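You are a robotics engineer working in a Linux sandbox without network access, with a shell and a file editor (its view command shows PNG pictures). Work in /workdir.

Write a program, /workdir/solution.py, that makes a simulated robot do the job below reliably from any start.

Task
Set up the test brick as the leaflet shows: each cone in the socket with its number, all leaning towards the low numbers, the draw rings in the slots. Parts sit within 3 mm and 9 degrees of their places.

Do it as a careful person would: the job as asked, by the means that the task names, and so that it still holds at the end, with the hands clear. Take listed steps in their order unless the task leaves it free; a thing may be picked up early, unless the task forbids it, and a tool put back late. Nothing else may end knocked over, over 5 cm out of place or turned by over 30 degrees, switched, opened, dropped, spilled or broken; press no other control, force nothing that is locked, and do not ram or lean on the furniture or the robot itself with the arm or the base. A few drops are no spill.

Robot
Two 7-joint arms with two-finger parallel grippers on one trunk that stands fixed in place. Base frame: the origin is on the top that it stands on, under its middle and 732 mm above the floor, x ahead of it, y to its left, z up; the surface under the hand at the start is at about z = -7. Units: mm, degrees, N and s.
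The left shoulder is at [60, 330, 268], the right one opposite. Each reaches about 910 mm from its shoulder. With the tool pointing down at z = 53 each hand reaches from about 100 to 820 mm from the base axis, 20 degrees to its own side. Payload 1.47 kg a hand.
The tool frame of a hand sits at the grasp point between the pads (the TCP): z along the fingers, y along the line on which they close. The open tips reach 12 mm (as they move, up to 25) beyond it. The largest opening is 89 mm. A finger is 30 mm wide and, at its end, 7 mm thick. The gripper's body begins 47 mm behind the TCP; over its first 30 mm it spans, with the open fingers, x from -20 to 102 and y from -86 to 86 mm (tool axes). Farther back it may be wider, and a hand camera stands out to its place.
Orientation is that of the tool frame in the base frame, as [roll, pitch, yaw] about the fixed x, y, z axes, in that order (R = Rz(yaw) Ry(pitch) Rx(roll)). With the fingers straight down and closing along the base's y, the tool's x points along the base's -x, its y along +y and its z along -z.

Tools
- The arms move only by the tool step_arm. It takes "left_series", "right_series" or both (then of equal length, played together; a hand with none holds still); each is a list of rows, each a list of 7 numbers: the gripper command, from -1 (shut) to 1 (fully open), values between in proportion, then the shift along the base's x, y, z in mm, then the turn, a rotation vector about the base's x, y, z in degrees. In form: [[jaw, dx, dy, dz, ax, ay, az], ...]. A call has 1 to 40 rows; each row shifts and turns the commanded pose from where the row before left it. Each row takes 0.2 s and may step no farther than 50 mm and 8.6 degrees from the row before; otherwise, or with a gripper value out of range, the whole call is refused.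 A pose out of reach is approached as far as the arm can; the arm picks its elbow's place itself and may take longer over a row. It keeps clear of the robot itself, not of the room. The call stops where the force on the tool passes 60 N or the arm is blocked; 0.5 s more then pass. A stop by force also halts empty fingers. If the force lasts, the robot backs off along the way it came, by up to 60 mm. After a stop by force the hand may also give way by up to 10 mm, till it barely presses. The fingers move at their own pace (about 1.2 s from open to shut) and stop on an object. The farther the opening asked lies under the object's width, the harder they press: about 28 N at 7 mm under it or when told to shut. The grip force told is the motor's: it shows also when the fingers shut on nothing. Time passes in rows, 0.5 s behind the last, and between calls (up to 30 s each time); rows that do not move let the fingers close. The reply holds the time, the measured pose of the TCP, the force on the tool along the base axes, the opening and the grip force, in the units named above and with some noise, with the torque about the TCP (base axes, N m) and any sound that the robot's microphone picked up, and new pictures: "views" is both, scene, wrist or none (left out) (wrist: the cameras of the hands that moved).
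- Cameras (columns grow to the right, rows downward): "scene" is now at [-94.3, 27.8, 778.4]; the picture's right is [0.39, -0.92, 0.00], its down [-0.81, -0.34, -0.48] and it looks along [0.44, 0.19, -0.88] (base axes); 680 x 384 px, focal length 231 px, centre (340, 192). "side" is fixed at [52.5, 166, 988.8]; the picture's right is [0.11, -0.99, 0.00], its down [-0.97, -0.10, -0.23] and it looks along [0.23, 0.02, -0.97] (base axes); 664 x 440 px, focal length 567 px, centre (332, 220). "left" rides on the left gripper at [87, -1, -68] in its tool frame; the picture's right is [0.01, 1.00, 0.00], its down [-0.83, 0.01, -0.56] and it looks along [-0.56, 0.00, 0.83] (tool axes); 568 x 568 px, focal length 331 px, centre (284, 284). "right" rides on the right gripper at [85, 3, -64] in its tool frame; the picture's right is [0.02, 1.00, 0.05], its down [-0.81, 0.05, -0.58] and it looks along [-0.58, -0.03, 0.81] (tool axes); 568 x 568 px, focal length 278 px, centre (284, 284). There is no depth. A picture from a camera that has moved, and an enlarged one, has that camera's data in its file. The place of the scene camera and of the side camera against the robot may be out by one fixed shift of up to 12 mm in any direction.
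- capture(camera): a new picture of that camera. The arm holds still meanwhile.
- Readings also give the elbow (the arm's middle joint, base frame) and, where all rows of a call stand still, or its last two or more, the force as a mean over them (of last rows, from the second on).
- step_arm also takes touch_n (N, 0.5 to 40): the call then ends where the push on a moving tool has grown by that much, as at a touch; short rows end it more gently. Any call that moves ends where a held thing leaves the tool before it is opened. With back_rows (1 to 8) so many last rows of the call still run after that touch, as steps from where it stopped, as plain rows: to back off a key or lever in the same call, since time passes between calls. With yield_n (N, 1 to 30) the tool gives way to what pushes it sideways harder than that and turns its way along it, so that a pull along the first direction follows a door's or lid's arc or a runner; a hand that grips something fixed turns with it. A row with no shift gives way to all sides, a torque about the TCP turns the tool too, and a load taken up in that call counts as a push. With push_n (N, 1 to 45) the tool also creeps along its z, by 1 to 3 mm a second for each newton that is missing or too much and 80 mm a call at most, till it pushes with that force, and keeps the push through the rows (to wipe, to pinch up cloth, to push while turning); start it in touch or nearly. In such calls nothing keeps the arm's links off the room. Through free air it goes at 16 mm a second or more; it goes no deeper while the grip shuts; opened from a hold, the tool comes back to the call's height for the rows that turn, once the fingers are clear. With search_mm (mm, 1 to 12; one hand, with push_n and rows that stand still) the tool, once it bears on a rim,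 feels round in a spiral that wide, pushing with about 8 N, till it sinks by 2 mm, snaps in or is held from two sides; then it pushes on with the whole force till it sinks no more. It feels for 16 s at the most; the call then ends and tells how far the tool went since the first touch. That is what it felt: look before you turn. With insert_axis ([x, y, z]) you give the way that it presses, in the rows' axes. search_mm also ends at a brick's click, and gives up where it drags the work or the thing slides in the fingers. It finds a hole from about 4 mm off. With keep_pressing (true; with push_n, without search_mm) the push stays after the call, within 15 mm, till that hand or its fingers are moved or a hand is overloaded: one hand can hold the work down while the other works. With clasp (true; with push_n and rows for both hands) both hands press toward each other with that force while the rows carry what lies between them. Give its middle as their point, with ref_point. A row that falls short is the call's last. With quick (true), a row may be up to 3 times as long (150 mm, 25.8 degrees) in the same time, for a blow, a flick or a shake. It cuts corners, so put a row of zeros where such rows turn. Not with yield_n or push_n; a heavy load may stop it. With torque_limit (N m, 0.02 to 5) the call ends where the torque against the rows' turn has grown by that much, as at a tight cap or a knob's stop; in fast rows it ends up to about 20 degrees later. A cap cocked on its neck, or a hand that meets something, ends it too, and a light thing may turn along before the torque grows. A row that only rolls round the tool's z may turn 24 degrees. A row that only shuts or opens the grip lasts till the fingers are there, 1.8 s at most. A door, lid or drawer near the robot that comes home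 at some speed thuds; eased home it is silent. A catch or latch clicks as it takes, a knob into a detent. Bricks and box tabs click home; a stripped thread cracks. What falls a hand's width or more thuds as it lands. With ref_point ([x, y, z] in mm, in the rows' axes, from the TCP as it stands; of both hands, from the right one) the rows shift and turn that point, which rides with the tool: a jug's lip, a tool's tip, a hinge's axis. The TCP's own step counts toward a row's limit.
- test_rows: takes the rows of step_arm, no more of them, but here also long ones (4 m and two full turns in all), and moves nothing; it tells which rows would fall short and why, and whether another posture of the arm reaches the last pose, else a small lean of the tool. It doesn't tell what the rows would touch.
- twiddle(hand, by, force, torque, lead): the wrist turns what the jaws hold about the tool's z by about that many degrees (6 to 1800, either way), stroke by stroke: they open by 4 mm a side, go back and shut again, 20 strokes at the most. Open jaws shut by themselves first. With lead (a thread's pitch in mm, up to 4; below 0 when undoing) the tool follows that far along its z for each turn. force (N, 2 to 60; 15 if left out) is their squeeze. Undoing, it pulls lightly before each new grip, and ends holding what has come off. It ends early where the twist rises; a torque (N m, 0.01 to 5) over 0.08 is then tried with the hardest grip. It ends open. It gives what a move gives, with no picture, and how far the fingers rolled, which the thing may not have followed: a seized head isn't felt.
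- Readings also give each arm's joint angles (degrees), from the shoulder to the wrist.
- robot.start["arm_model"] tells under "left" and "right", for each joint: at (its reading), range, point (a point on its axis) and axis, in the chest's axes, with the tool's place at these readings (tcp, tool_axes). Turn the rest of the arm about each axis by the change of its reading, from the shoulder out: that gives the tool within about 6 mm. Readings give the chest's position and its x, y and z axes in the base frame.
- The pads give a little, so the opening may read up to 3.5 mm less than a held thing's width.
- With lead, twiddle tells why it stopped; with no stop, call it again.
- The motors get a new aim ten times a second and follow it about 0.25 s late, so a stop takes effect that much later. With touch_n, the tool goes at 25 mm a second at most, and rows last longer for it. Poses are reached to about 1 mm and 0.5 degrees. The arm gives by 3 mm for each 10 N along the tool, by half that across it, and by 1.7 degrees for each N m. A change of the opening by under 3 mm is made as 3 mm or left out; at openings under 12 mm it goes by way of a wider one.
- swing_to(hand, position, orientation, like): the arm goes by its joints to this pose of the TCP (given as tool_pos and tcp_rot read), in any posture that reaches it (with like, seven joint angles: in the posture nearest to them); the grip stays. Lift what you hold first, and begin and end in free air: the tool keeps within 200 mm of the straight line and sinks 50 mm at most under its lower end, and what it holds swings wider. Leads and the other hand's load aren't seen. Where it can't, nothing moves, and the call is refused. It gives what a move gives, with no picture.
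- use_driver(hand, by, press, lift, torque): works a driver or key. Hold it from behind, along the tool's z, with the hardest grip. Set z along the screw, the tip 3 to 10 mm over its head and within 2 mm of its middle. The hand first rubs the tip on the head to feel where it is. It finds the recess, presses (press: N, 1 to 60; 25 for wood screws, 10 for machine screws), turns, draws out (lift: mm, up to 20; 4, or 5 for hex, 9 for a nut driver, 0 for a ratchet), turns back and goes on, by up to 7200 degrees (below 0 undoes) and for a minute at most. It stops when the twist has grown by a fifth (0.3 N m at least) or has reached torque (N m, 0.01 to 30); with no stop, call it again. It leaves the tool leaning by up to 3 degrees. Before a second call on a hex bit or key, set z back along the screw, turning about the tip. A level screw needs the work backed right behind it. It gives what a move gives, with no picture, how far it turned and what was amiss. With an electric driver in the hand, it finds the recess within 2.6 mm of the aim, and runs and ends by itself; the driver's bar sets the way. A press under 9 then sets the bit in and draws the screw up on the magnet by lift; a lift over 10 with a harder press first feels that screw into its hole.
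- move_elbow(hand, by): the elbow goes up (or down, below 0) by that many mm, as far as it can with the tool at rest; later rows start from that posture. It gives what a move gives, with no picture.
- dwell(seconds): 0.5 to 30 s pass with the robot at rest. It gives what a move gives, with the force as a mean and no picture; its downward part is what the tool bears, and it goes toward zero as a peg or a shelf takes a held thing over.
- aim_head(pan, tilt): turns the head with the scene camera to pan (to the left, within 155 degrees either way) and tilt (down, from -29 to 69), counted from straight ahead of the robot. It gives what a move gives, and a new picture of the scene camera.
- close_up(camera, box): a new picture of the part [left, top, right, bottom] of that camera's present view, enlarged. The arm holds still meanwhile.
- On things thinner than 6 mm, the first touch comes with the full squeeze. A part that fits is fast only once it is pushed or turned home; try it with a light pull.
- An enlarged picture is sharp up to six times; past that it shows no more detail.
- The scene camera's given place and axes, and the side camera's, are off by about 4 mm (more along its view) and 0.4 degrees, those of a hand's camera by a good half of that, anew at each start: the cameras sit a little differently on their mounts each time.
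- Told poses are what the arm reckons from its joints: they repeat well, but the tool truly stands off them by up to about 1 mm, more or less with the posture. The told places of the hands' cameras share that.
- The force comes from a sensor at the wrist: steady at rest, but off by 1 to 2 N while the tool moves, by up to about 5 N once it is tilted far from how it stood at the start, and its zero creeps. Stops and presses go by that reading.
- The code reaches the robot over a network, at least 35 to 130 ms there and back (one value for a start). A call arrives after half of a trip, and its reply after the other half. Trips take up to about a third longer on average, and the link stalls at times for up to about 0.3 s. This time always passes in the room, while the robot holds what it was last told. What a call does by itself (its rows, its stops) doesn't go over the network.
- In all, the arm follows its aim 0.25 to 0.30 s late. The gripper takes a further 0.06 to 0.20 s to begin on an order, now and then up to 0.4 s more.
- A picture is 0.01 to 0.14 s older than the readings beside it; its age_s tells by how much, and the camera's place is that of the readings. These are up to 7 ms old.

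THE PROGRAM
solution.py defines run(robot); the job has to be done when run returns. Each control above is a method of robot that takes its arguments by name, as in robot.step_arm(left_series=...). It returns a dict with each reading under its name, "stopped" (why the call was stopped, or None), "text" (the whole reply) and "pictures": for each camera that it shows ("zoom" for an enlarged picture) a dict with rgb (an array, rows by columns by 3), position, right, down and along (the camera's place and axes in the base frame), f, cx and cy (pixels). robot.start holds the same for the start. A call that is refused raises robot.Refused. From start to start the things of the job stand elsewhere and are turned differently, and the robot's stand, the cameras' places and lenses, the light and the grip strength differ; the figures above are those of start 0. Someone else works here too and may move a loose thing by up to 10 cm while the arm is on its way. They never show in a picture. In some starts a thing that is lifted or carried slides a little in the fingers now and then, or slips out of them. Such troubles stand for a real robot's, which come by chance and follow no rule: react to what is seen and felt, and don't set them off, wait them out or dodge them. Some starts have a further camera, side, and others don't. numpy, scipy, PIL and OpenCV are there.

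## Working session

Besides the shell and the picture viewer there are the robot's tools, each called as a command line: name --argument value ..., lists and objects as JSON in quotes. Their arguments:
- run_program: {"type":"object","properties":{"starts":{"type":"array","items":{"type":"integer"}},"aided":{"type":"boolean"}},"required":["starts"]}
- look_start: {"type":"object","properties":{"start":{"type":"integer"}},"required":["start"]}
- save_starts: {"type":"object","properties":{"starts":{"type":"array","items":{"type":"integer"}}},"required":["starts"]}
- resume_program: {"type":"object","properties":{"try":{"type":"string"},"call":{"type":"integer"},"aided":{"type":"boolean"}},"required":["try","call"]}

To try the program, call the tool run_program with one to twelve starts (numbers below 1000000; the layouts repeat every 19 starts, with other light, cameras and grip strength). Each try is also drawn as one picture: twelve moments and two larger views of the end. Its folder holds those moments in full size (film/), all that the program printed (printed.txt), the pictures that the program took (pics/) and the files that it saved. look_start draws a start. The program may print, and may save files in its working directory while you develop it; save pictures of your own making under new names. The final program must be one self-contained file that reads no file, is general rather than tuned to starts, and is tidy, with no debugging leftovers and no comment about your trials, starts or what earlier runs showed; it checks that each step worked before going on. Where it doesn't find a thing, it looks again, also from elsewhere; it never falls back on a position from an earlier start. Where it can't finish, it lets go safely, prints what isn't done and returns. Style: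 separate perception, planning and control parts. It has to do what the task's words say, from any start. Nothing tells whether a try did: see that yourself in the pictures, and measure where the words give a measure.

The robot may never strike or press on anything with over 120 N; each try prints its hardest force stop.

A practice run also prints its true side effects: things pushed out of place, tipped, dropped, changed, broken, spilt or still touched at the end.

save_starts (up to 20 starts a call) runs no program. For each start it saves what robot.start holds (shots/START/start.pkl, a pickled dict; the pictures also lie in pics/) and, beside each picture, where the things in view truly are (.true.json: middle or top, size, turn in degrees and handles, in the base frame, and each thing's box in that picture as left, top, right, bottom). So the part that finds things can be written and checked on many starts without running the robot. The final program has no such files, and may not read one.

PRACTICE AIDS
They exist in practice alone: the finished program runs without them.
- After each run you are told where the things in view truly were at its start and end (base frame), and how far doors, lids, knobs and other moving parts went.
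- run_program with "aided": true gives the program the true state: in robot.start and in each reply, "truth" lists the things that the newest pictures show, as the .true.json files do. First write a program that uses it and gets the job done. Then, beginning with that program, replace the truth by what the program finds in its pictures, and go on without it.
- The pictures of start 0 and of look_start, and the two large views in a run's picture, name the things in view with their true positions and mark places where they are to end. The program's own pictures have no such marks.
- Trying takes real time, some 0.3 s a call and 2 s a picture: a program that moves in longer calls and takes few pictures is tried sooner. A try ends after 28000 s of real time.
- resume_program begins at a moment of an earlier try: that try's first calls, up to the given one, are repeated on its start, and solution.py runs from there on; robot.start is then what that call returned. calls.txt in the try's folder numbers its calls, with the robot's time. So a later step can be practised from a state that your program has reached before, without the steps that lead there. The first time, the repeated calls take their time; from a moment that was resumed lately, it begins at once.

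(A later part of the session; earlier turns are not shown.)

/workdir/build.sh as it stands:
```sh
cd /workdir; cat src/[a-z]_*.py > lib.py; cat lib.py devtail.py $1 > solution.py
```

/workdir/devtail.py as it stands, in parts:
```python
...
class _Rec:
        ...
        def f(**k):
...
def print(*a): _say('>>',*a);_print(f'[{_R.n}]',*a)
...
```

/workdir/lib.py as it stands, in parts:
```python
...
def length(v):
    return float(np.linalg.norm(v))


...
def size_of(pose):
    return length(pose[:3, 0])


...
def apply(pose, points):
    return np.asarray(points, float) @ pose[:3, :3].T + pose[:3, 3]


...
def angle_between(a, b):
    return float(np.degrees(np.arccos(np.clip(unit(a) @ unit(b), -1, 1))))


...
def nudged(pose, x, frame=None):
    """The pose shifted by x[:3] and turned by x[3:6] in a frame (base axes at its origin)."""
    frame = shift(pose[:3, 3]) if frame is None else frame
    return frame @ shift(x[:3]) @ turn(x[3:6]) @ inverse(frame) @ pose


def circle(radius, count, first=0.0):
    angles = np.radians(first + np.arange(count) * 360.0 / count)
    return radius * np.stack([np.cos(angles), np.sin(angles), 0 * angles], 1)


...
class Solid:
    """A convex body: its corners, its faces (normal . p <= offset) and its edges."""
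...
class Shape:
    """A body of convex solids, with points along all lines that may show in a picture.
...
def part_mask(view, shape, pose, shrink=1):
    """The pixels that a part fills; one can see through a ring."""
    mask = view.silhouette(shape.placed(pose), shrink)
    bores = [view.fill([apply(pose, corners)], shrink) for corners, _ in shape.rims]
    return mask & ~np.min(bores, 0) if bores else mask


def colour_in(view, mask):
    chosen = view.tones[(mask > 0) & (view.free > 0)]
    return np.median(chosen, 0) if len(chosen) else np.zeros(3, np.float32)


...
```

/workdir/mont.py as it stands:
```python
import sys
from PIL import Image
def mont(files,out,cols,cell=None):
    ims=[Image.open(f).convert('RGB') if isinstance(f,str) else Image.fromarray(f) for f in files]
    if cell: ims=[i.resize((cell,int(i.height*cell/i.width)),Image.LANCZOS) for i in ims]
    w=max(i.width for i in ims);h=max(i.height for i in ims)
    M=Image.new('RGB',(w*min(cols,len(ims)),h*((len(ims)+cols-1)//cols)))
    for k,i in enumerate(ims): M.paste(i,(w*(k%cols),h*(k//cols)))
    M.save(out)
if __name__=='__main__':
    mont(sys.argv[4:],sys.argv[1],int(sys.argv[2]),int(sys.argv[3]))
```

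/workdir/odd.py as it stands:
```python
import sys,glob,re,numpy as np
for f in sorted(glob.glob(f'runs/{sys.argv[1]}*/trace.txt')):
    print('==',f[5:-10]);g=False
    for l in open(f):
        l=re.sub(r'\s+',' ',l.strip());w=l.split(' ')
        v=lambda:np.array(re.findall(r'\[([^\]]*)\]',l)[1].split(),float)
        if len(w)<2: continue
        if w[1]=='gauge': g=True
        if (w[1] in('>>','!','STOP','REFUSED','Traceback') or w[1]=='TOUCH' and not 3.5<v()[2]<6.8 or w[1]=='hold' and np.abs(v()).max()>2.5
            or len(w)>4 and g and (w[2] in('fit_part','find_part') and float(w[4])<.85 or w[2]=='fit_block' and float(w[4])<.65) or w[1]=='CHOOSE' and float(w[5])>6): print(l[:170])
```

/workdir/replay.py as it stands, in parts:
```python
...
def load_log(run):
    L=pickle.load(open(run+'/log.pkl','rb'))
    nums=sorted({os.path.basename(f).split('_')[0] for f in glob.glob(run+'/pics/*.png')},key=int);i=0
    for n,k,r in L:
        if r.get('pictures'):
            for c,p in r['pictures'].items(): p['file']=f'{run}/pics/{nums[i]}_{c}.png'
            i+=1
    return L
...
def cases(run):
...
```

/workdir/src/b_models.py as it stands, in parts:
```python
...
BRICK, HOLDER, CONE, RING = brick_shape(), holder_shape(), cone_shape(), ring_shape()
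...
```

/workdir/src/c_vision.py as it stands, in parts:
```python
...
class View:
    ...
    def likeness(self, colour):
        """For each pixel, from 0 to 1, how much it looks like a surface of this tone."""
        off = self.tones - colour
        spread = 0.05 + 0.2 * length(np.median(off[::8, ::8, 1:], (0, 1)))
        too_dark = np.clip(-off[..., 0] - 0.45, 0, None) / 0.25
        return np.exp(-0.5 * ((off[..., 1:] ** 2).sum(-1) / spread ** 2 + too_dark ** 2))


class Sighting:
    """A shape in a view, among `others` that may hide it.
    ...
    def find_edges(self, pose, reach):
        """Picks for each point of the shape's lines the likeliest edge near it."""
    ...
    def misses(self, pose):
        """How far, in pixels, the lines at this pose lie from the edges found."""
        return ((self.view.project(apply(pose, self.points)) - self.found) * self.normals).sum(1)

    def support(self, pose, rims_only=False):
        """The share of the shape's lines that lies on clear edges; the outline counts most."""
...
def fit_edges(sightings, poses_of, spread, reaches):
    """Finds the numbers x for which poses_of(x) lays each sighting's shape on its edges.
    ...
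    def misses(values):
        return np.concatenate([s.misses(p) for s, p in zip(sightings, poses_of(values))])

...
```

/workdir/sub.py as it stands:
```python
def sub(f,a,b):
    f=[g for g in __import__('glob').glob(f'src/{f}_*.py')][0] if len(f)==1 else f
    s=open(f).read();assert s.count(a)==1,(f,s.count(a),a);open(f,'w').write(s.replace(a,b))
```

```bash
cd /workdir; sed -i 's/float(w\[4\])<.85/float(w[4])<(.85 if w[2]=="fit_part" else .72)/; s/l\[:170\]/l[:420 if w[1]=="TOUCH" else 170]/' odd.py; python odd.py 010; export OMP_NUM_THREADS=1; (python replay.py runs/010_start10[567] & python replay.py runs/010_start10[89] runs/010_start110; wait) >/dev/null
```

```text
== 010_start105
[32] track_block fit_block holder 0.64 [203.4 41. 3.8] yaw -90.8 tilt 0.0 ERR [ 0.4 0. -0.2] 0.2 t0
[36] track_block fit_block holder 0.61 [202.9 40.8 3.8] yaw -90.9 tilt 0.0 ERR [-0.1 -0.2 -0.2] 0.1 t0
[151] confirm fit_part cone 0.26 [228.6 35.7 39.9] yaw -11.4 tilt 0.0 ERR [ 3.6 -7.3 -0.1] -125.4 t0
[151] >> cone 12 is not where it was
[156] confirm fit_part cone 0.76 [231.4 37.3 39.7] yaw -10.3 tilt 5.7 ERR [ 6.4 -5.7 -0.3] -124.3 t0
[160] confirm fit_part cone 0.22 [230.3 37.3 39.7] yaw -10.9 tilt 5.7 ERR [ 5.3 -5.7 -0.3] -124.9 t0
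[160] >> cone 12 is not where it was
[169] confirm fit_part cone 0.33 [232. 37.8 39.4] yaw -17.4 tilt 9.2 ERR [ 7. -5.2 -0.6] -131.4 t0
[169] >> cone 12 is not where it was
[170] >> Not done: gave up
== 010_start106
[30] track_block fit_block holder 0.61 [349.9 425.1 2. ] yaw -69.5 tilt 0.0 ERR [ 2.9 -5.9 2. ] -0.5 t0
[106] hold [-1.9 2. 0.9 -4.6 -2. 0.1] 9.90
[131] hold [-2.3 2.7 1.8 -4.4 -1.6 -0.1] 9.90
[135] TOUCH True [ 0.3 -0.1 13.8 -0.3 0.1 -0.1] [-0.3 0.1 -0.1]
[136] TOUCH False [-1.7 0.9 -7.9 -0.6 -0.3 -0.5] [ 1. -3.3 9.4] ['the left tool went since the first touch: [-2.0, 1.2, -0.3]']
[161] TOUCH True [ 0.2 0.7 6.8 0.1 -0.4 0.1] [0. 0.4 0.3]
[244] hold [-0.3 0.4 5.4 0.1 -0.4 0.2] 14.00
== 010_start107
[32] find_part fit_part ring 0.81 [ 507.6 -123.1 19.9] yaw 84.2 tilt 0.0 ERR [-5.4 -4.1 -0.1] 0.2 t0
[33] find_part fit_part ring 0.81 [ 595.4 -332.9 19.9] yaw -69.3 tilt 0.0 ERR [-5.6 -1.9 -0.1] 0.7 t0
[101] hold [-0.6 -1.5 -0.4 2.7 -0.8 -0.2] 11.30
== 010_start108
[24] track_block fit_block holder 0.23 [319.2 16.2 7.2] yaw 4.4 tilt 0.0 ERR [ -3.8 -11.8 0.2] -1.6 t0
[33] find_part fit_part ring 0.83 [545.4 54.1 26. ] yaw -160.1 tilt 0.0 ERR [ 4.4 -11.9 -0. ] -0.1 t0
[153] hold [ 0.1 0.8 -0.1 -0.4 4.7 0.7] 11.60
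[161] confirm fit_part cone 0.79 [659.5 -59.3 57.2] yaw 38.2 tilt 5.4 ERR [ 2.5 0.7 -0.8] 1.2 t11
[223] CHOOSE ring 3 right 15.66 9.25 44.26 [ 11.8 852.2 36.1 -25.7 -48.6 -27.9] [ 15.4 605.3 57.6 51. 20.6 112. ]
== 010_start109
[30] find_part fit_part ring 0.82 [ 95. -94.6 17.4] yaw 9.8 tilt 0.0 ERR [ 8. 5.4 -1.6] -1.2 t0
[32] find_part fit_part ring 0.82 [ 61.6 146.3 17.4] yaw 68.3 tilt 0.0 ERR [ 9.6 4.3 -1.6] -0.7 t0
== 010_start110
[24] track_block fit_block holder 0.25 [170.4 -64.4 1.9] yaw -21.1 tilt 0.0 ERR [ -4.6 -12.4 0.9] -0.1 t0
[32] find_part fit_part ring 0.80 [ 674.3 -273.7 20. ] yaw -177.0 tilt 0.0 ERR [-13.7 -9.7 0. ] -1.0 t0
[34] find_part fit_part ring 0.78 [462.5 -93.7 20. ] yaw -37.8 tilt 0.0 ERR [-3.5 -8.7 0. ] 0.2 t0
[75] hold [ 1.4 -2.9 1.5 4.6 -2. 1.2] 9.90
[82] TOUCH True [-0.5 0.2 16.7 -0.1 -0.3 0.1] [0.1 0.3 0.3]
[83] STOP stopped in row 3 (right hand): it sank and bears again, or is held from two sides; the commanded pose is now the measured one
[83] TOUCH True [-0.5 0.9 -7.8 0.3 0.4 -0.8] [0.3 0.8 0.7] stopped in row 3 (right hand): it sank and bears again, or is held from two sides; the commanded pose is now the measured one
[87] TOUCH True [-0.7 0.7 9.2 -0.2 0.5 0.1] [-0.1 0. -0.2]
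[88] TOUCH False [ 0.8 1.1 -0.5 0.3 -0.3 -2.6] [-2.7 -2.4 8.2] ['the right tool went since the first touch: [0.3, 0.7, -0.4]']
[92] TOUCH True [-0.5 0.3 8. 0.3 -0.2 0.1] [-0.3 -0.3 0.1]
[93] TOUCH False [ 0.3 -1. -0.8 0.8 -0.1 -0.7] [0.5 3.9 6. ] ['the right tool went since the first touch: [0.1, -1.1, -0.6]']
[113] hold [-1.6 0.7 1.3 -3.8 -0.2 4. ] 10.80
[118] TOUCH True [ 0.2 -0.6 12.2 0.3 0.1 0.1] [-0.1 0.2 0.2]
[119] STOP stopped in row 3 (right hand): it sank and bears again, or is held from two sides; the commanded pose is now the measured one
[119] TOUCH True [-1.1 -0.6 -8.2 0.2 -0.4 -1.9] [ 0.5 -0.4 0.7] stopped in row 3 (right hand): it sank and bears again, or is held from two sides; the commanded pose is now the measured one
[144] TOUCH True [-0.1 -0. 6.9 -0.1 0.1 0. ] [0.2 0.1 0.4]
```

```bash
cd /workdir; f(){ awk -F'[][]' -v a=$2 -v b=$3 '$2>=a&&$2<=b' runs/$1/trace.txt | sed 's/  */ /g' | cut -c1-${4:-125}; }; declare -f f > f.sh; f 010_start110 70 98; echo; f 010_start108 148 161; echo; f 010_start106 240 252;  grep hole runs/010_start105/trace.txt | grep '\[22[0-9]\.[0-9 ]* *[34][0-9]\.' | cut -c1-120; python show.py 010_110:75 010_110:85:fit_part 010_108:153 010_108:161 010_106:244 010_105:151 010_105:156 010_105:32
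```

```text
[70] grip 0.00 10.80 [ 0.1 -0.1 -0.1]
[74] track_block fit_block brick 0.89 [ 414.3 -185.1 8.4] yaw -35.9 tilt 0.0 ERR [ 0.3 -0.1 0.4] 0.1 t0
[75] see_hold fit_part cone 0.99 [ 391.6 -139.6 142.7] yaw -36.8 tilt 5.3 ERR [-2.4 0.4 2.7] -0.8 t5
[75] hold [ 1.4 -2.9 1.5 4.6 -2. 1.2] 9.90
[77] insert fit_block brick 0.91 [ 414.8 -184.9 8.6] yaw -35.9 tilt 0.0 ERR [0.8 0.1 0.6] 0.1 t0
[77] see_hold fit_part cone 0.97 [ 393.8 -139.8 77.2] yaw -36.4 tilt 0.5 ERR [-2.2 0.2 4.2] -1.4 t2
[77] hold [-0.6 0.4 0.3 -0.2 -0.7 0.5] 9.90
[82] TOUCH True [-0.5 0.2 16.7 -0.1 -0.3 0.1] [0.1 0.3 0.3] 
[83] STOP stopped in row 3 (right hand): it sank and bears again, or is held from two sides; the commanded pose is now the me
[83] TOUCH True [-0.5 0.9 -7.8 0.3 0.4 -0.8] [0.3 0.8 0.7] stopped in row 3 (right hand): it sank and bears again, or is held
[85] insert fit_block brick 0.88 [ 414.4 -185.4 7.9] yaw -35.9 tilt 0.0 ERR [ 0.4 -0.4 -0.1] 0.1 t0
[85] see_hold fit_part cone 0.93 [ 393.9 -140.5 78.6] yaw -36.1 tilt 1.2 ERR [-3.1 0.5 3.6] -1.1 t3
[85] hold [ 1. -1.7 0.5 1.2 0.4 0.1] 9.90
[87] TOUCH True [-0.7 0.7 9.2 -0.2 0.5 0.1] [-0.1 0. -0.2] 
[88] TOUCH False [ 0.8 1.1 -0.5 0.3 -0.3 -2.6] [-2.7 -2.4 8.2] ['the right tool went since the first touch: [0.3, 0.7, -0.4]'
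[90] insert fit_block brick 0.88 [ 416.9 -185. 8.5] yaw -36.3 tilt 0.0 ERR [-0.1 -0. 0.5] -0.3 t0
[90] see_hold fit_part cone 0.99 [ 395.9 -139.5 73.6] yaw -33.0 tilt 2.0 ERR [-2.1 0.5 2.6] 0.0 t0
[90] hold [-2.4 0.1 0.5 0.5 -2.1 -1.8] 9.90
[92] TOUCH True [-0.5 0.3 8. 0.3 -0.2 0.1] [-0.3 -0.3 0.1] 
[93] TOUCH False [ 0.3 -1. -0.8 0.8 -0.1 -0.7] [0.5 3.9 6. ] ['the right tool went since the first touch: [0.1, -1.1, -0.6]']
[94] grip 21.40 21.60 [ 0.1 -0.1 -0.3]
[96] confirm fit_part cone 0.91 [ 400.5 -140.1 50.7] yaw -29.2 tilt 3.7 ERR [-1.5 0.9 0.7] 6.8 t0
[97] CHOOSE cone 10 right 3.20 0.00 11.40 [ 68.1 330.4 59.7 -4.1 6. -55.8] [ 24.6 399.3 72.9 -0.1 -7.2 89.1]
[98] grip 31.40 31.70 [-0.1 0.3 -0.3]

[148] grip 0.00 11.60 [ 0. -0.2 -0.2]
[152] track_block fit_block brick 0.90 [ 612.1 -127.6 14.1] yaw 37.3 tilt 0.0 ERR [0.1 0.4 0.1] 0.3 t0
[153] see_hold fit_part cone 0.88 [658.3 -57.1 151. ] yaw 36.3 tilt 4.4 ERR [-2.7 -0.1 -0. ] 0.3 t0
[153] hold [ 0.1 0.8 -0.1 -0.4 4.7 0.7] 11.60
[155] insert fit_block brick 0.92 [ 611.9 -127.6 13.7] yaw 37.4 tilt 0.0 ERR [-0.1 0.4 -0.3] 0.4 t0
[155] see_hold fit_part cone 0.96 [663.3 -56.6 87.1] yaw 37.2 tilt 0.6 ERR [-2.7 -0.6 1.1] -0.8 t4
[155] hold [ 0.5 -1. -0. 0.5 -0.1 0.2] 11.60
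[158] TOUCH True [ 0.3 0.3 6.5 -0.2 0.1 -0.1] [ 0.1 -0.3 0.2] 
[159] grip 23.10 23.20 [ 0.1 -0.2 0.1]
[161] confirm fit_part cone 0.79 [659.5 -59.3 57.2] yaw 38.2 tilt 5.4 ERR [ 2.5 0.7 -0.8] 1.2 t11

[243] track_block fit_block brick 0.93 [318.2 170.9 7.5] yaw -94.9 tilt 0.0 ERR [ 0.2 -0.1 1.5] 0.1 t0
[244] see_hold fit_part ring 0.99 [292.7 237.8 129.2] yaw -95.3 tilt 0.6 ERR [0.7 0.8 0.2] -0.3 t0
[244] hold [-0.3 0.4 5.4 0.1 -0.4 0.2] 14.00
[246] insert fit_block brick 0.95 [317.8 171.1 7.2] yaw -95.1 tilt 0.0 ERR [-0.2 0.1 1.2] -0.1 t0
[246] see_hold fit_part ring 0.99 [293.2 238.3 66.3] yaw -94.8 tilt 0.3 ERR [0.2 0.3 0.3] 0.2 t1
[246] hold [-0.1 -0.4 -0.1 0.1 -0. -0.2] 14.00
[249] TOUCH True [ 0.5 -0.1 5.4 -0.1 -0.1 0.4] [-0.1 0.2 1.2] 
[250] grip 25.50 25.50 [-0.1 0.2 0.4]
[252] confirm fit_part ring 0.99 [293.3 238.7 38.6] yaw -94.9 tilt 0.3 ERR [ 0.3 -0.3 0.6] 0.1 t0
[21]   hole 0.74 [499.   5.   2.] [228.6  39.6  39.9] yaw -11.6 tilt 0.0 ERR [ 3.6 -3.4 -0.1] -125.6 t0
[25]   hole 0.30 [467.   3.  -3.] [229.1  40.4  39.9] yaw -147.8 tilt 0.0 ERR [ 4.1 -2.6 -0.1] 98.2 t0
[29]   hole 0.61 [403.  14.  19.] [227.4  40.3  39.8] yaw 94.6 tilt 0.0 ERR [ 2.4 -2.7 -0.2] -19.4 t0
[33]   hole 0.35 [471.   3.  -2.] [227.6  42.6  39.8] yaw 88.4 tilt 0.0 ERR [ 2.6 -0.4 -0.2] -25.6 t0
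[37]   hole 0.36 [479.   6.   2.] [228.6  39.8  39.8] yaw 28.2 tilt 0.0 ERR [ 3.6 -3.2 -0.2] -85.8 t0
```

View /workdir/v/a.png

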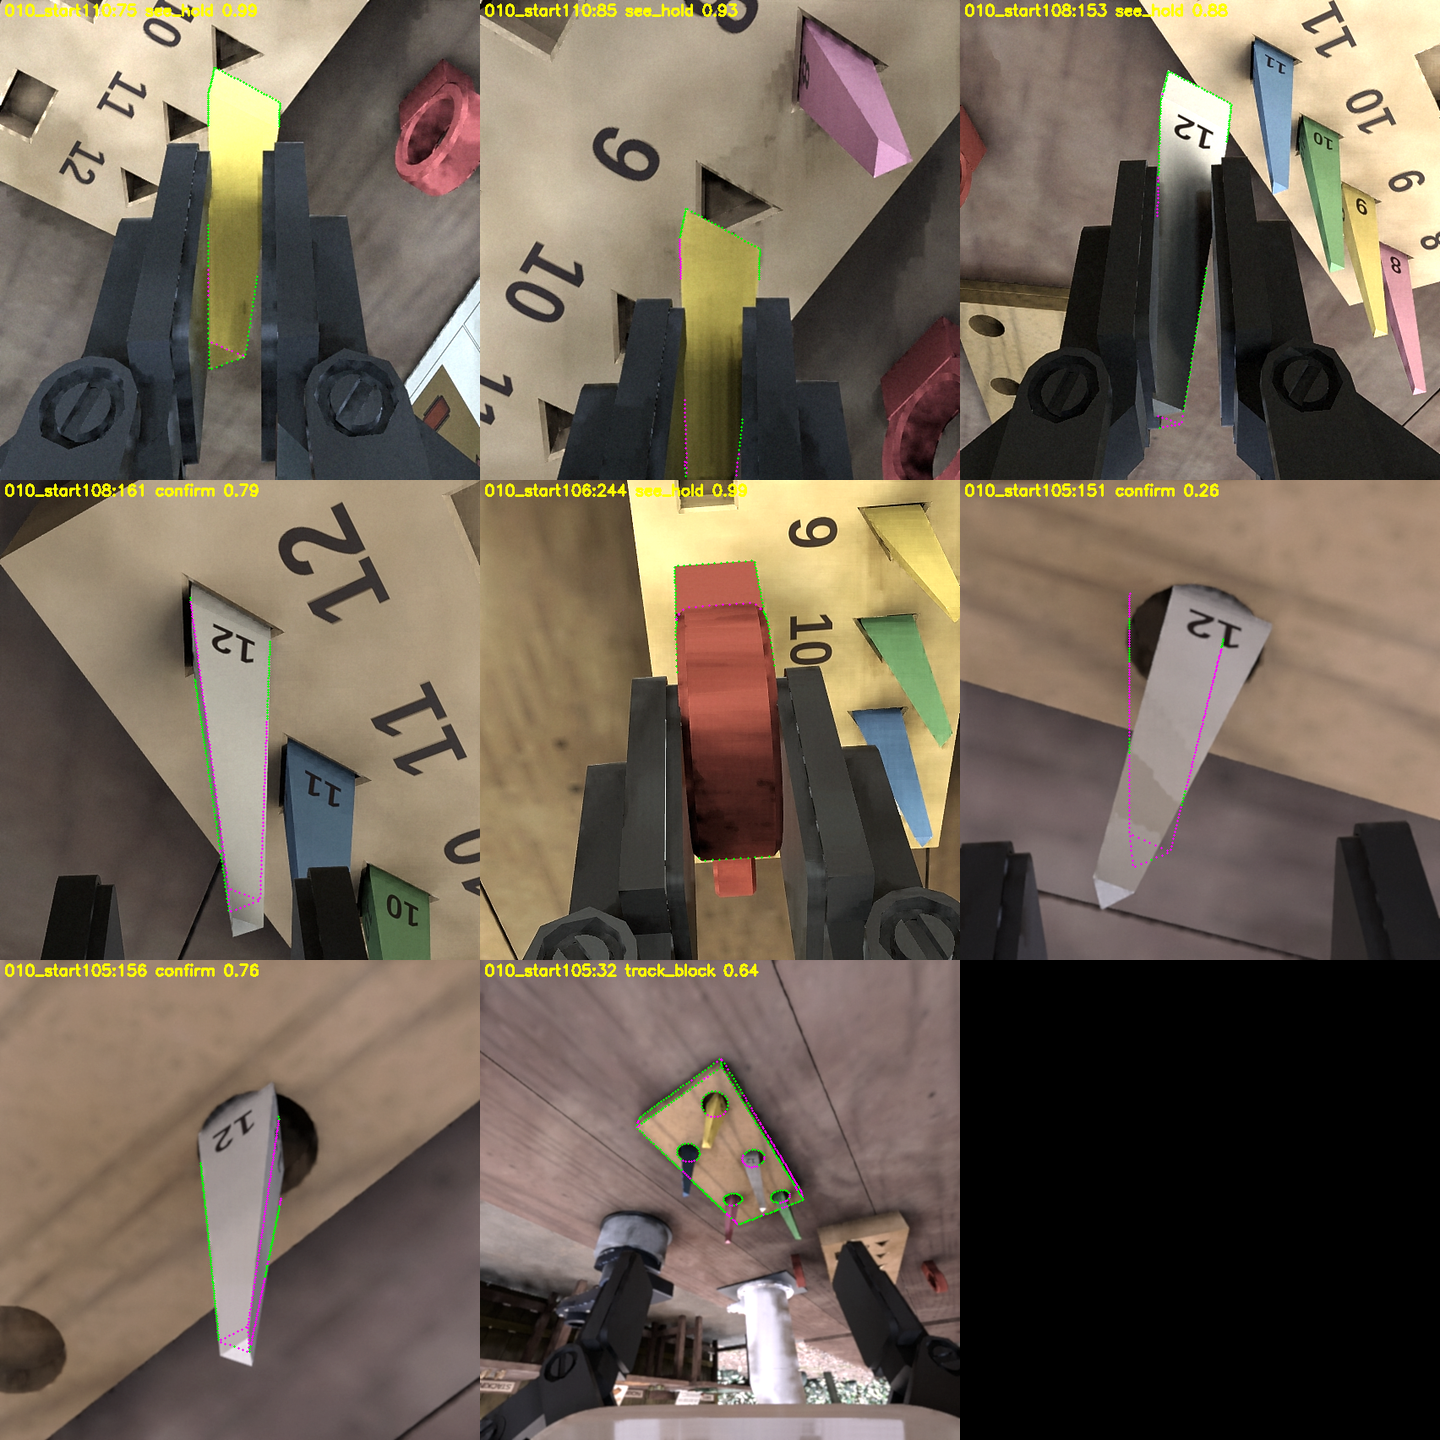

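```bash
cd /workdir; cat > t19.py <<'E'
from dev import *;import lib,replay,sys;from lib import *
def mk(p):
    H,F,L,R,r=p
    sec=lambda h,rad,x:circle(rad,3)+[x,0,h]
    return Shape([Solid(np.vstack([sec(0,R,0),sec(F,R,0)])),Solid(np.vstack([sec(F,R,0),sec(H,r,-L)]))],spacing=.8)
for run in sorted(glob.glob('runs/'+sys.argv[1])):
  D=[];S={}
  for c in replay.cases(run):
        for t in c['truth'] or []: S[t['name']]=t['size']
        if c['fn']=='fit_part' and c['args'][1][1]=='CONE' and c['caller']=='confirm' and c['result'][0]>.93:
            a=replay.dec(c['args'],lib);p=c['result'][1];D.append((a[0],p,a[4],a[0].likeness(colour_in(a[0],part_mask(a[0],CONE,p)))))
  D=[(a,b) for a,b in zip(D,D[1:]) if length((a[1]-b[1])[:3,3])<3][:3]
  def ev(p,z=False):
    sh=mk(p);out=[];zs=[]
    for pair in D:
        ss=[Sighting(v,sh,l,o) for v,P,o,l in pair];f=lambda x:[nudged(pair[1][1],x)]*2
        x,_=fit_edges(ss,f,[1,1,2,0,0,2],[1.5,.8,.8]);q=f(x)[0];zs.append(x[2])
        for s in ss: s.find_edges(q,.8);out.append(np.average(np.minimum((s.misses(q)*s.step)**2,.25),weights=s.weights))
    return np.array(zs) if z else np.mean(out)**.5
  p=np.array([74.4,11.8,8.7,10.35,3.2]);b=b0=ev(p)
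  for st in (.4,.2,.2,.1,.05):
    for i in (0,2,3,4):
        for sg in (1,-1):
            q=p.copy();q[i]+=sg*st;e=ev(q)
            if e<b: b,p=e,q;break
  print(run[5:],round(size_of(D[0][0][1]),3),p,round(b0,2),round(b,2),ev(p,True),[[int(x) for x in S[k]] for k in('test brick','cone holder','firing cone','draw ring')])
E
export OMP_NUM_THREADS=1; (python t19.py '010*' > a.txt & python t19.py '009*' > b.txt; wait); cat a.txt b.txt
```

```text
010_start105 0.996 [73.95 11.8   9.05 10.45  3.4 ] 0.18 0.17 [-1.01  0.16 -1.23] [[226, 113, 32], [188, 95, 18], [21, 18, 74], [43, 16, 55]]
010_start106 0.939 [74.8  11.8   9.1  10.35  3.15] 0.13 0.11 [0.42 0.21 0.01] [[215, 107, 30], [179, 90, 17], [20, 17, 71], [41, 15, 53]]
010_start107 0.983 [73.85 11.8   9.1  10.4   3.2 ] 0.17 0.16 [0.55 0.29 0.63] [[224, 111, 31], [186, 94, 18], [20, 18, 73], [43, 16, 55]]
010_start108 1.01 [73.65 11.8   8.8  10.35  3.2 ] 0.14 0.12 [0.59 0.78 0.85] [[230, 115, 32], [191, 96, 18], [21, 18, 75], [44, 16, 56]]
010_start109 0.974 [74.25 11.8   8.7  10.35  3.2 ] 0.13 0.13 [-0.1   0.53  0.34] [[221, 110, 31], [183, 93, 17], [20, 17, 72], [42, 15, 54]]
010_start110 0.98 [74.1  11.8   8.75 10.35  3.25] 0.1 0.09 [-0.16  0.45  0.01] [[223, 111, 31], [185, 94, 18], [20, 18, 73], [43, 16, 55]]
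009_start4 0.962 [74.55 11.8   8.7  10.45  3.2 ] 0.15 0.15 [-0.36 -0.52 -0.21] [[220, 109, 31], [182, 92, 17], [20, 17, 72], [42, 15, 54]]
009_start5 0.946 [74.65 11.8   8.9  10.35  3.2 ] 0.09 0.09 [-0.59 -0.27 -0.3 ] [[216, 108, 30], [179, 91, 17], [20, 17, 71], [42, 15, 53]]
009_start6 0.938 [74.05 11.8   8.75 10.45  3.2 ] 0.12 0.11 [0.46 0.52 0.04] [[214, 106, 30], [177, 90, 17], [19, 17, 70], [41, 15, 52]]
009_start7 0.968 [75.15 11.8   8.3  10.35  3.2 ] 0.13 0.11 [-0.13 -0.25 -0.5 ] [[220, 109, 31], [182, 92, 17], [20, 17, 72], [42, 15, 54]]
009_start8 0.93 [73.75 11.8   8.95 10.45  3.2 ] 0.2 0.16 [-0.32  0.19 -0.04] [[213, 106, 30], [176, 89, 17], [19, 17, 70], [41, 15, 52]]
009_start9 1.006 [73.7  11.8   8.55 10.35  3.1 ] 0.17 0.17 [0.03 0.96 0.24] [[229, 114, 32], [190, 96, 18], [21, 18, 75], [44, 16, 56]]
```

```bash
cd /workdir; python - <<'E'
from sub import sub
sub('b',"74.4, 11.8, 8.7","74.2, 11.8, 8.8")
sub('b',"10.35, 3.2","10.38, 3.2")
E
sh build.sh; cat > t20.py <<'E'
from dev import *;import lib,replay,sys;from lib import *;from ev import err
for run in sorted(glob.glob('runs/'+sys.argv[1])):
  L=replay.load_log(run);last=None
  for c in replay.cases(run):
    if c['fn']=='fit_block' and c['args'][1][1]=='BRICK': eb=err(BRICK,c['result'][1],c['truth']);last=c['caller']
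    if c['caller']=='see_hold' and c['args'][1][1]=='CONE' and last=='track_block':
        v,sh,g,sp,o,fr=replay.dec(c['args'],lib)
        s=Sighting(v,sh,v.likeness(colour_in(v,part_mask(v,sh,g))),o)
        p=c['result'][1]
        for i in range(2):
            x,e=fit_edges([s],lambda x:[nudged(p,x,fr)],[30,30,30,30,30,30],[2,1,.6,.6]);p=nudged(p,x,fr)
        m=apply(p,CONE.middle);t=min((t for t in c['truth'] if t['name']=='firing cone'),key=lambda t:length(m-t['centre']))
        R=fr[:3,:3];E=lambda p:(err(CONE,p,c['truth'])-eb)[:3]@R
        print(run[-3:],c['n'],'slide',np.round(-E(g),1),'old',np.round(E(c['result'][1]),1),'free',np.round(E(p),1),round(s.support(p),2),'tilt',t['tilt'],round(angle_between(p[:3,2],Z),1),'se',np.round(e[[0,2,4]],1))
E
python t20.py '010_start1[01][068]'; python t20.py '009_start[58]'
```

```text
106 56 slide [-3.6 -0.5 -0.1] old [ 2.6 -0.7  0.9] free [ 1.7 -0.7  1.6] 0.99 tilt 0 0.9 se [2.2 1.7 1.6]
106 81 slide [-4.2 -1.5 -1. ] old [2.8 0.5 0.7] free [2.  0.5 1.2] 1.0 tilt 1 1.4 se [3.  2.3 2.2]
106 106 slide [-2.5 -1.2  0.4] old [1.8 0.4 0.2] free [0.7 0.5 1. ] 1.0 tilt 4 4.4 se [2.2 1.6 1.6]
106 131 slide [-2.2  0.4  2.4] old [ 0.9 -0.3 -0.7] free [-0.3 -0.2  0.3] 1.0 tilt 4 4.6 se [2.  1.7 1.1]
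106 157 slide [-4.   1.3  0.5] old [ 3.1 -0.9 -0.6] free [ 2.1 -0.9  0.3] 1.0 tilt 1 1.7 se [3.1 2.8 1.7]
108 51 slide [ 1.   0.5 -0.6] old [-0.5  0.1  0.6] free [-0.7  0.   0.7] 0.97 tilt 0 0.3 se [1.8 1.4 1.3]
108 76 slide [-0.4 -0.2  0.1] old [ 0.5  0.3 -0.1] free [ 0.3  0.4 -0.1] 1.0 tilt 0 0.6 se [2.1 1.5 1.7]
108 101 slide [-0.2  0.3 -0.6] old [0.2 0.5 0.1] free [-0.   0.5  0.1] 0.98 tilt 0 0.4 se [1.9 1.6 1.1]
108 127 slide [ 1.   0.6 -1.8] old [-0.3  0.7  0.9] free [0.2 0.7 0.4] 0.99 tilt 0 0.6 se [1.9 1.4 1.5]
108 153 slide [-0.1  0.4 -0.2] old [-2.8  0.2  0.2] free [-4.5  0.1  3.3] 0.85 tilt 0 4.5 se [2.2 1.6 2. ]
110 51 slide [-0.4 -0.   0.8] old [-0.2  0.4 -0.5] free [-1.   0.5  0.1] 0.98 tilt 0 0.4 se [2.5 2.  1.6]
110 75 slide [-0.1  0.1  3.4] old [ 2.8 -0.  -2.2] free [ 0.8 -0.1 -0.4] 1.0 tilt 5 4.8 se [1.7 1.5 0.9]
110 113 slide [-0.9 -1.  -0. ] old [-0.7 -0.8  1.1] free [-2.5 -0.8  2.5] 0.95 tilt 4 4.4 se [1.5 1.3 0.9]
110 140 slide [ 0.1 -0.7  0.2] old [-0.2  0.2 -0.9] free [-0.1  0.2 -1.1] 0.99 tilt 0 0.6 se [2.  1.7 1.4]
110 165 slide [-1.1  1.1  0.5] old [ 0.4 -0.7 -0.7] free [ 0.  -0.7 -0.5] 0.97 tilt 0 0.5 se [2.8 2.1 2.2]
rt5 52 slide [-1.1  1.2 -0.9] old [ 1.  -1.3  0.1] free [ 1.1 -1.2 -0. ] 0.95 tilt 0 1.0 se [2.1 1.6 1.7]
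rt5 78 slide [-0.5  0.4 -0.7] old [ 0.1 -0.6  0.9] free [-0.4 -0.5  1.1] 0.99 tilt 0 0.5 se [2.2 1.6 1.8]
rt5 106 slide [-1.5 -0.7 -0.5] old [ 0.9 -0.3  0.2] free [ 0.7 -0.3  0.3] 0.98 tilt 1 1.5 se [1.8 1.4 1.5]
rt5 134 slide [-1.9  0.  -0.1] old [ 0.8 -0.1  0.1] free [-0.3 -0.   0.8] 0.99 tilt 1 0.4 se [2.1 1.6 1.7]
rt5 162 slide [-0.9 -0.9 -0.7] old [-2.5  0.1  0.3] free [-3.3  0.4 -2.2] 0.87 tilt 2 8.0 se [4.  2.3 4.9]
rt8 65 slide [-1.6 -2.  -0.8] old [1.2 1.2 0.1] free [0.6 1.2 0.4] 0.99 tilt 2 1.1 se [2.5 1.8 2.1]
rt8 94 slide [-1.7  0.7 -0.7] old [0.2 0.2 0.5] free [0.  0.2 0.5] 1.0 tilt 1 1.2 se [1.5 1.2 0.9]
rt8 123 slide [-0.3 -0.9 -0.6] old [0.4 0.4 0.8] free [-0.   0.4  1.1] 1.0 tilt 0 0.7 se [2.2 1.7 1.7]
rt8 152 slide [-0.8  0.5 -0.6] old [-0.  -0.2  0.9] free [-0.5 -0.2  1.2] 0.98 tilt 4 3.3 se [1.6 1.2 1.3]
rt8 180 slide [-1.4  1.1 -0.6] old [ 1.1 -0.8  0.3] free [ 0.9 -0.8  0.4] 0.71 tilt 4 2.7 se [2.3 1.7 2. ]
```

```bash
cd /workdir; . ./f.sh; grep "calib\|gauge\|measure" runs/010_start106/trace.txt | cut -c1-130; f 010_start106 44 66 | grep -v settle; grep -h "gauge" runs/0{09,10}*/trace.txt | cut -c1-90;  grep -h "measure_block" runs/0{09,10}*/trace.txt | sed 's/.*ERR//' | tr '\n' ' '
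```

```text
[0] calibrate [ 0.  -1.6  2.4]
[0] calibrate [ 2.5  1.7 -5.1]
[23]   measure_kit measure_block brick 0.82 [319.  172.5   8.4] yaw -94.4 tilt 0.0 ERR [1.  0.5 2.4] -0.4 t0
[23] gauge -6.46 0.9393 [([215.0, 107.0, 30.0], [-9.0, 21.0])]
[46] confirm fit_part cone 0.99 [349. 507.1 35.8] yaw 95.8 tilt 0.0 ERR [2. 2.1 1.8] -1.2 t0
[51] grip 0.00 10.40 [-0.1 -0.3 0.4]
[55] track_block fit_block brick 0.79 [318.3 173.8 8.4] yaw -94.5 tilt 0.0 ERR [0.3 1.8 2.4] -0.5 t0
[56] see_hold fit_part cone 0.99 [350.5 251.2 142.7] yaw -94.1 tilt 1.7 ERR [-0.5 -0.8 1.7] -0.1 t0
[56] hold [-2.2 -1.1 0.8 -0.2 -2. 0.2] 10.40
[58] insert fit_block brick 0.80 [318. 173.2 7.5] yaw -94.4 tilt 0.0 ERR [-0. 1.2 1.5] -0.4 t0
[58] see_hold fit_part cone 1.00 [348.3 253.4 76.1] yaw -94.3 tilt 0.6 ERR [-0.7 -1.6 1.1] -0.3 t2
[58] hold [-0.4 0.6 -0.1 0.1 -0.2 -0.3] 10.40
[60] TOUCH True [ 0.1 -0.6 5.9 -0.1 0.1 0.1] [-0.3 0.1 0.8] 
[61] grip 21.90 22.10 [-0.1 0.2 0.3]
[63] confirm fit_part cone 0.99 [348.3 251.3 48. ] yaw -95.6 tilt 0.4 ERR [-0.7 0.3 1. ] 1.4 t0
[64] CHOOSE cone 9 left 3.10 0.00 10.92 [ 12.2 289.7 58.3 -1.1 7.1 -80.9] [-21.2 311.2 70.3 -5.3 4.9 -43.1]
[65] grip 30.92 30.70 [0. 0.6 0. ]
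[20] gauge -0.46 0.9617 [([220.0, 109.0, 31.0], [-1.0, 30.0])]
[23] gauge -3.43 0.9462 [([216.0, 108.0, 30.0], [-4.0, 26.0])]
[28] gauge -6.53 0.9380 [([214.0, 106.0, 30.0], [-6.0, 23.0])]
[23] gauge -7.71 0.9678 [([220.0, 109.0, 31.0], [-7.0, 24.0])]
[25] gauge -6.94 0.9303 [([213.0, 106.0, 30.0], [-8.0, 22.0])]
[19] gauge -7.04 1.0065 [([229.0, 114.0, 32.0], [-7.0, 25.0])]
[17] gauge -5.16 0.9960 [([226.0, 113.0, 32.0], [-5.0, 27.0])]
[23] gauge -6.46 0.9393 [([215.0, 107.0, 30.0], [-9.0, 21.0])]
[21] gauge -7.08 0.9828 [([224.0, 111.0, 31.0], [-7.0, 24.0])]
[21] gauge -1.87 1.0105 [([230.0, 115.0, 32.0], [-2.0, 30.0])]
[20] gauge -9.38 0.9744 [([221.0, 110.0, 31.0], [-8.0, 23.0])]
[21] gauge -6.94 0.9802 [([223.0, 111.0, 31.0], [-8.0, 24.0])]
 [-0.2 -0.1 -0.1] -0.4 t0  [-0.7 -0.2  0.7] -0.7 t0  [-0.5 -0.2 -0.5] -0.6 t0  [ 0.4 -0.5 -0.2] -0.3 t0  [-0.7  0.8  0.9] 0.0 t0  [-0.7  0.4  0.1] -0.3 t0  [ 0.5 -0.3 -0.4] -0.4 t0  [1.  0.5 2.4] -0.4 t0  [-0.4 -0.6  0.5] -0.5 t0  [-0.  -0.3  0.1] 0.6 t0  [ 0.3 -0.4 -0.9] 0.5 t0  [ 0.4 -0.1  0.6] 0.1 t0 
```

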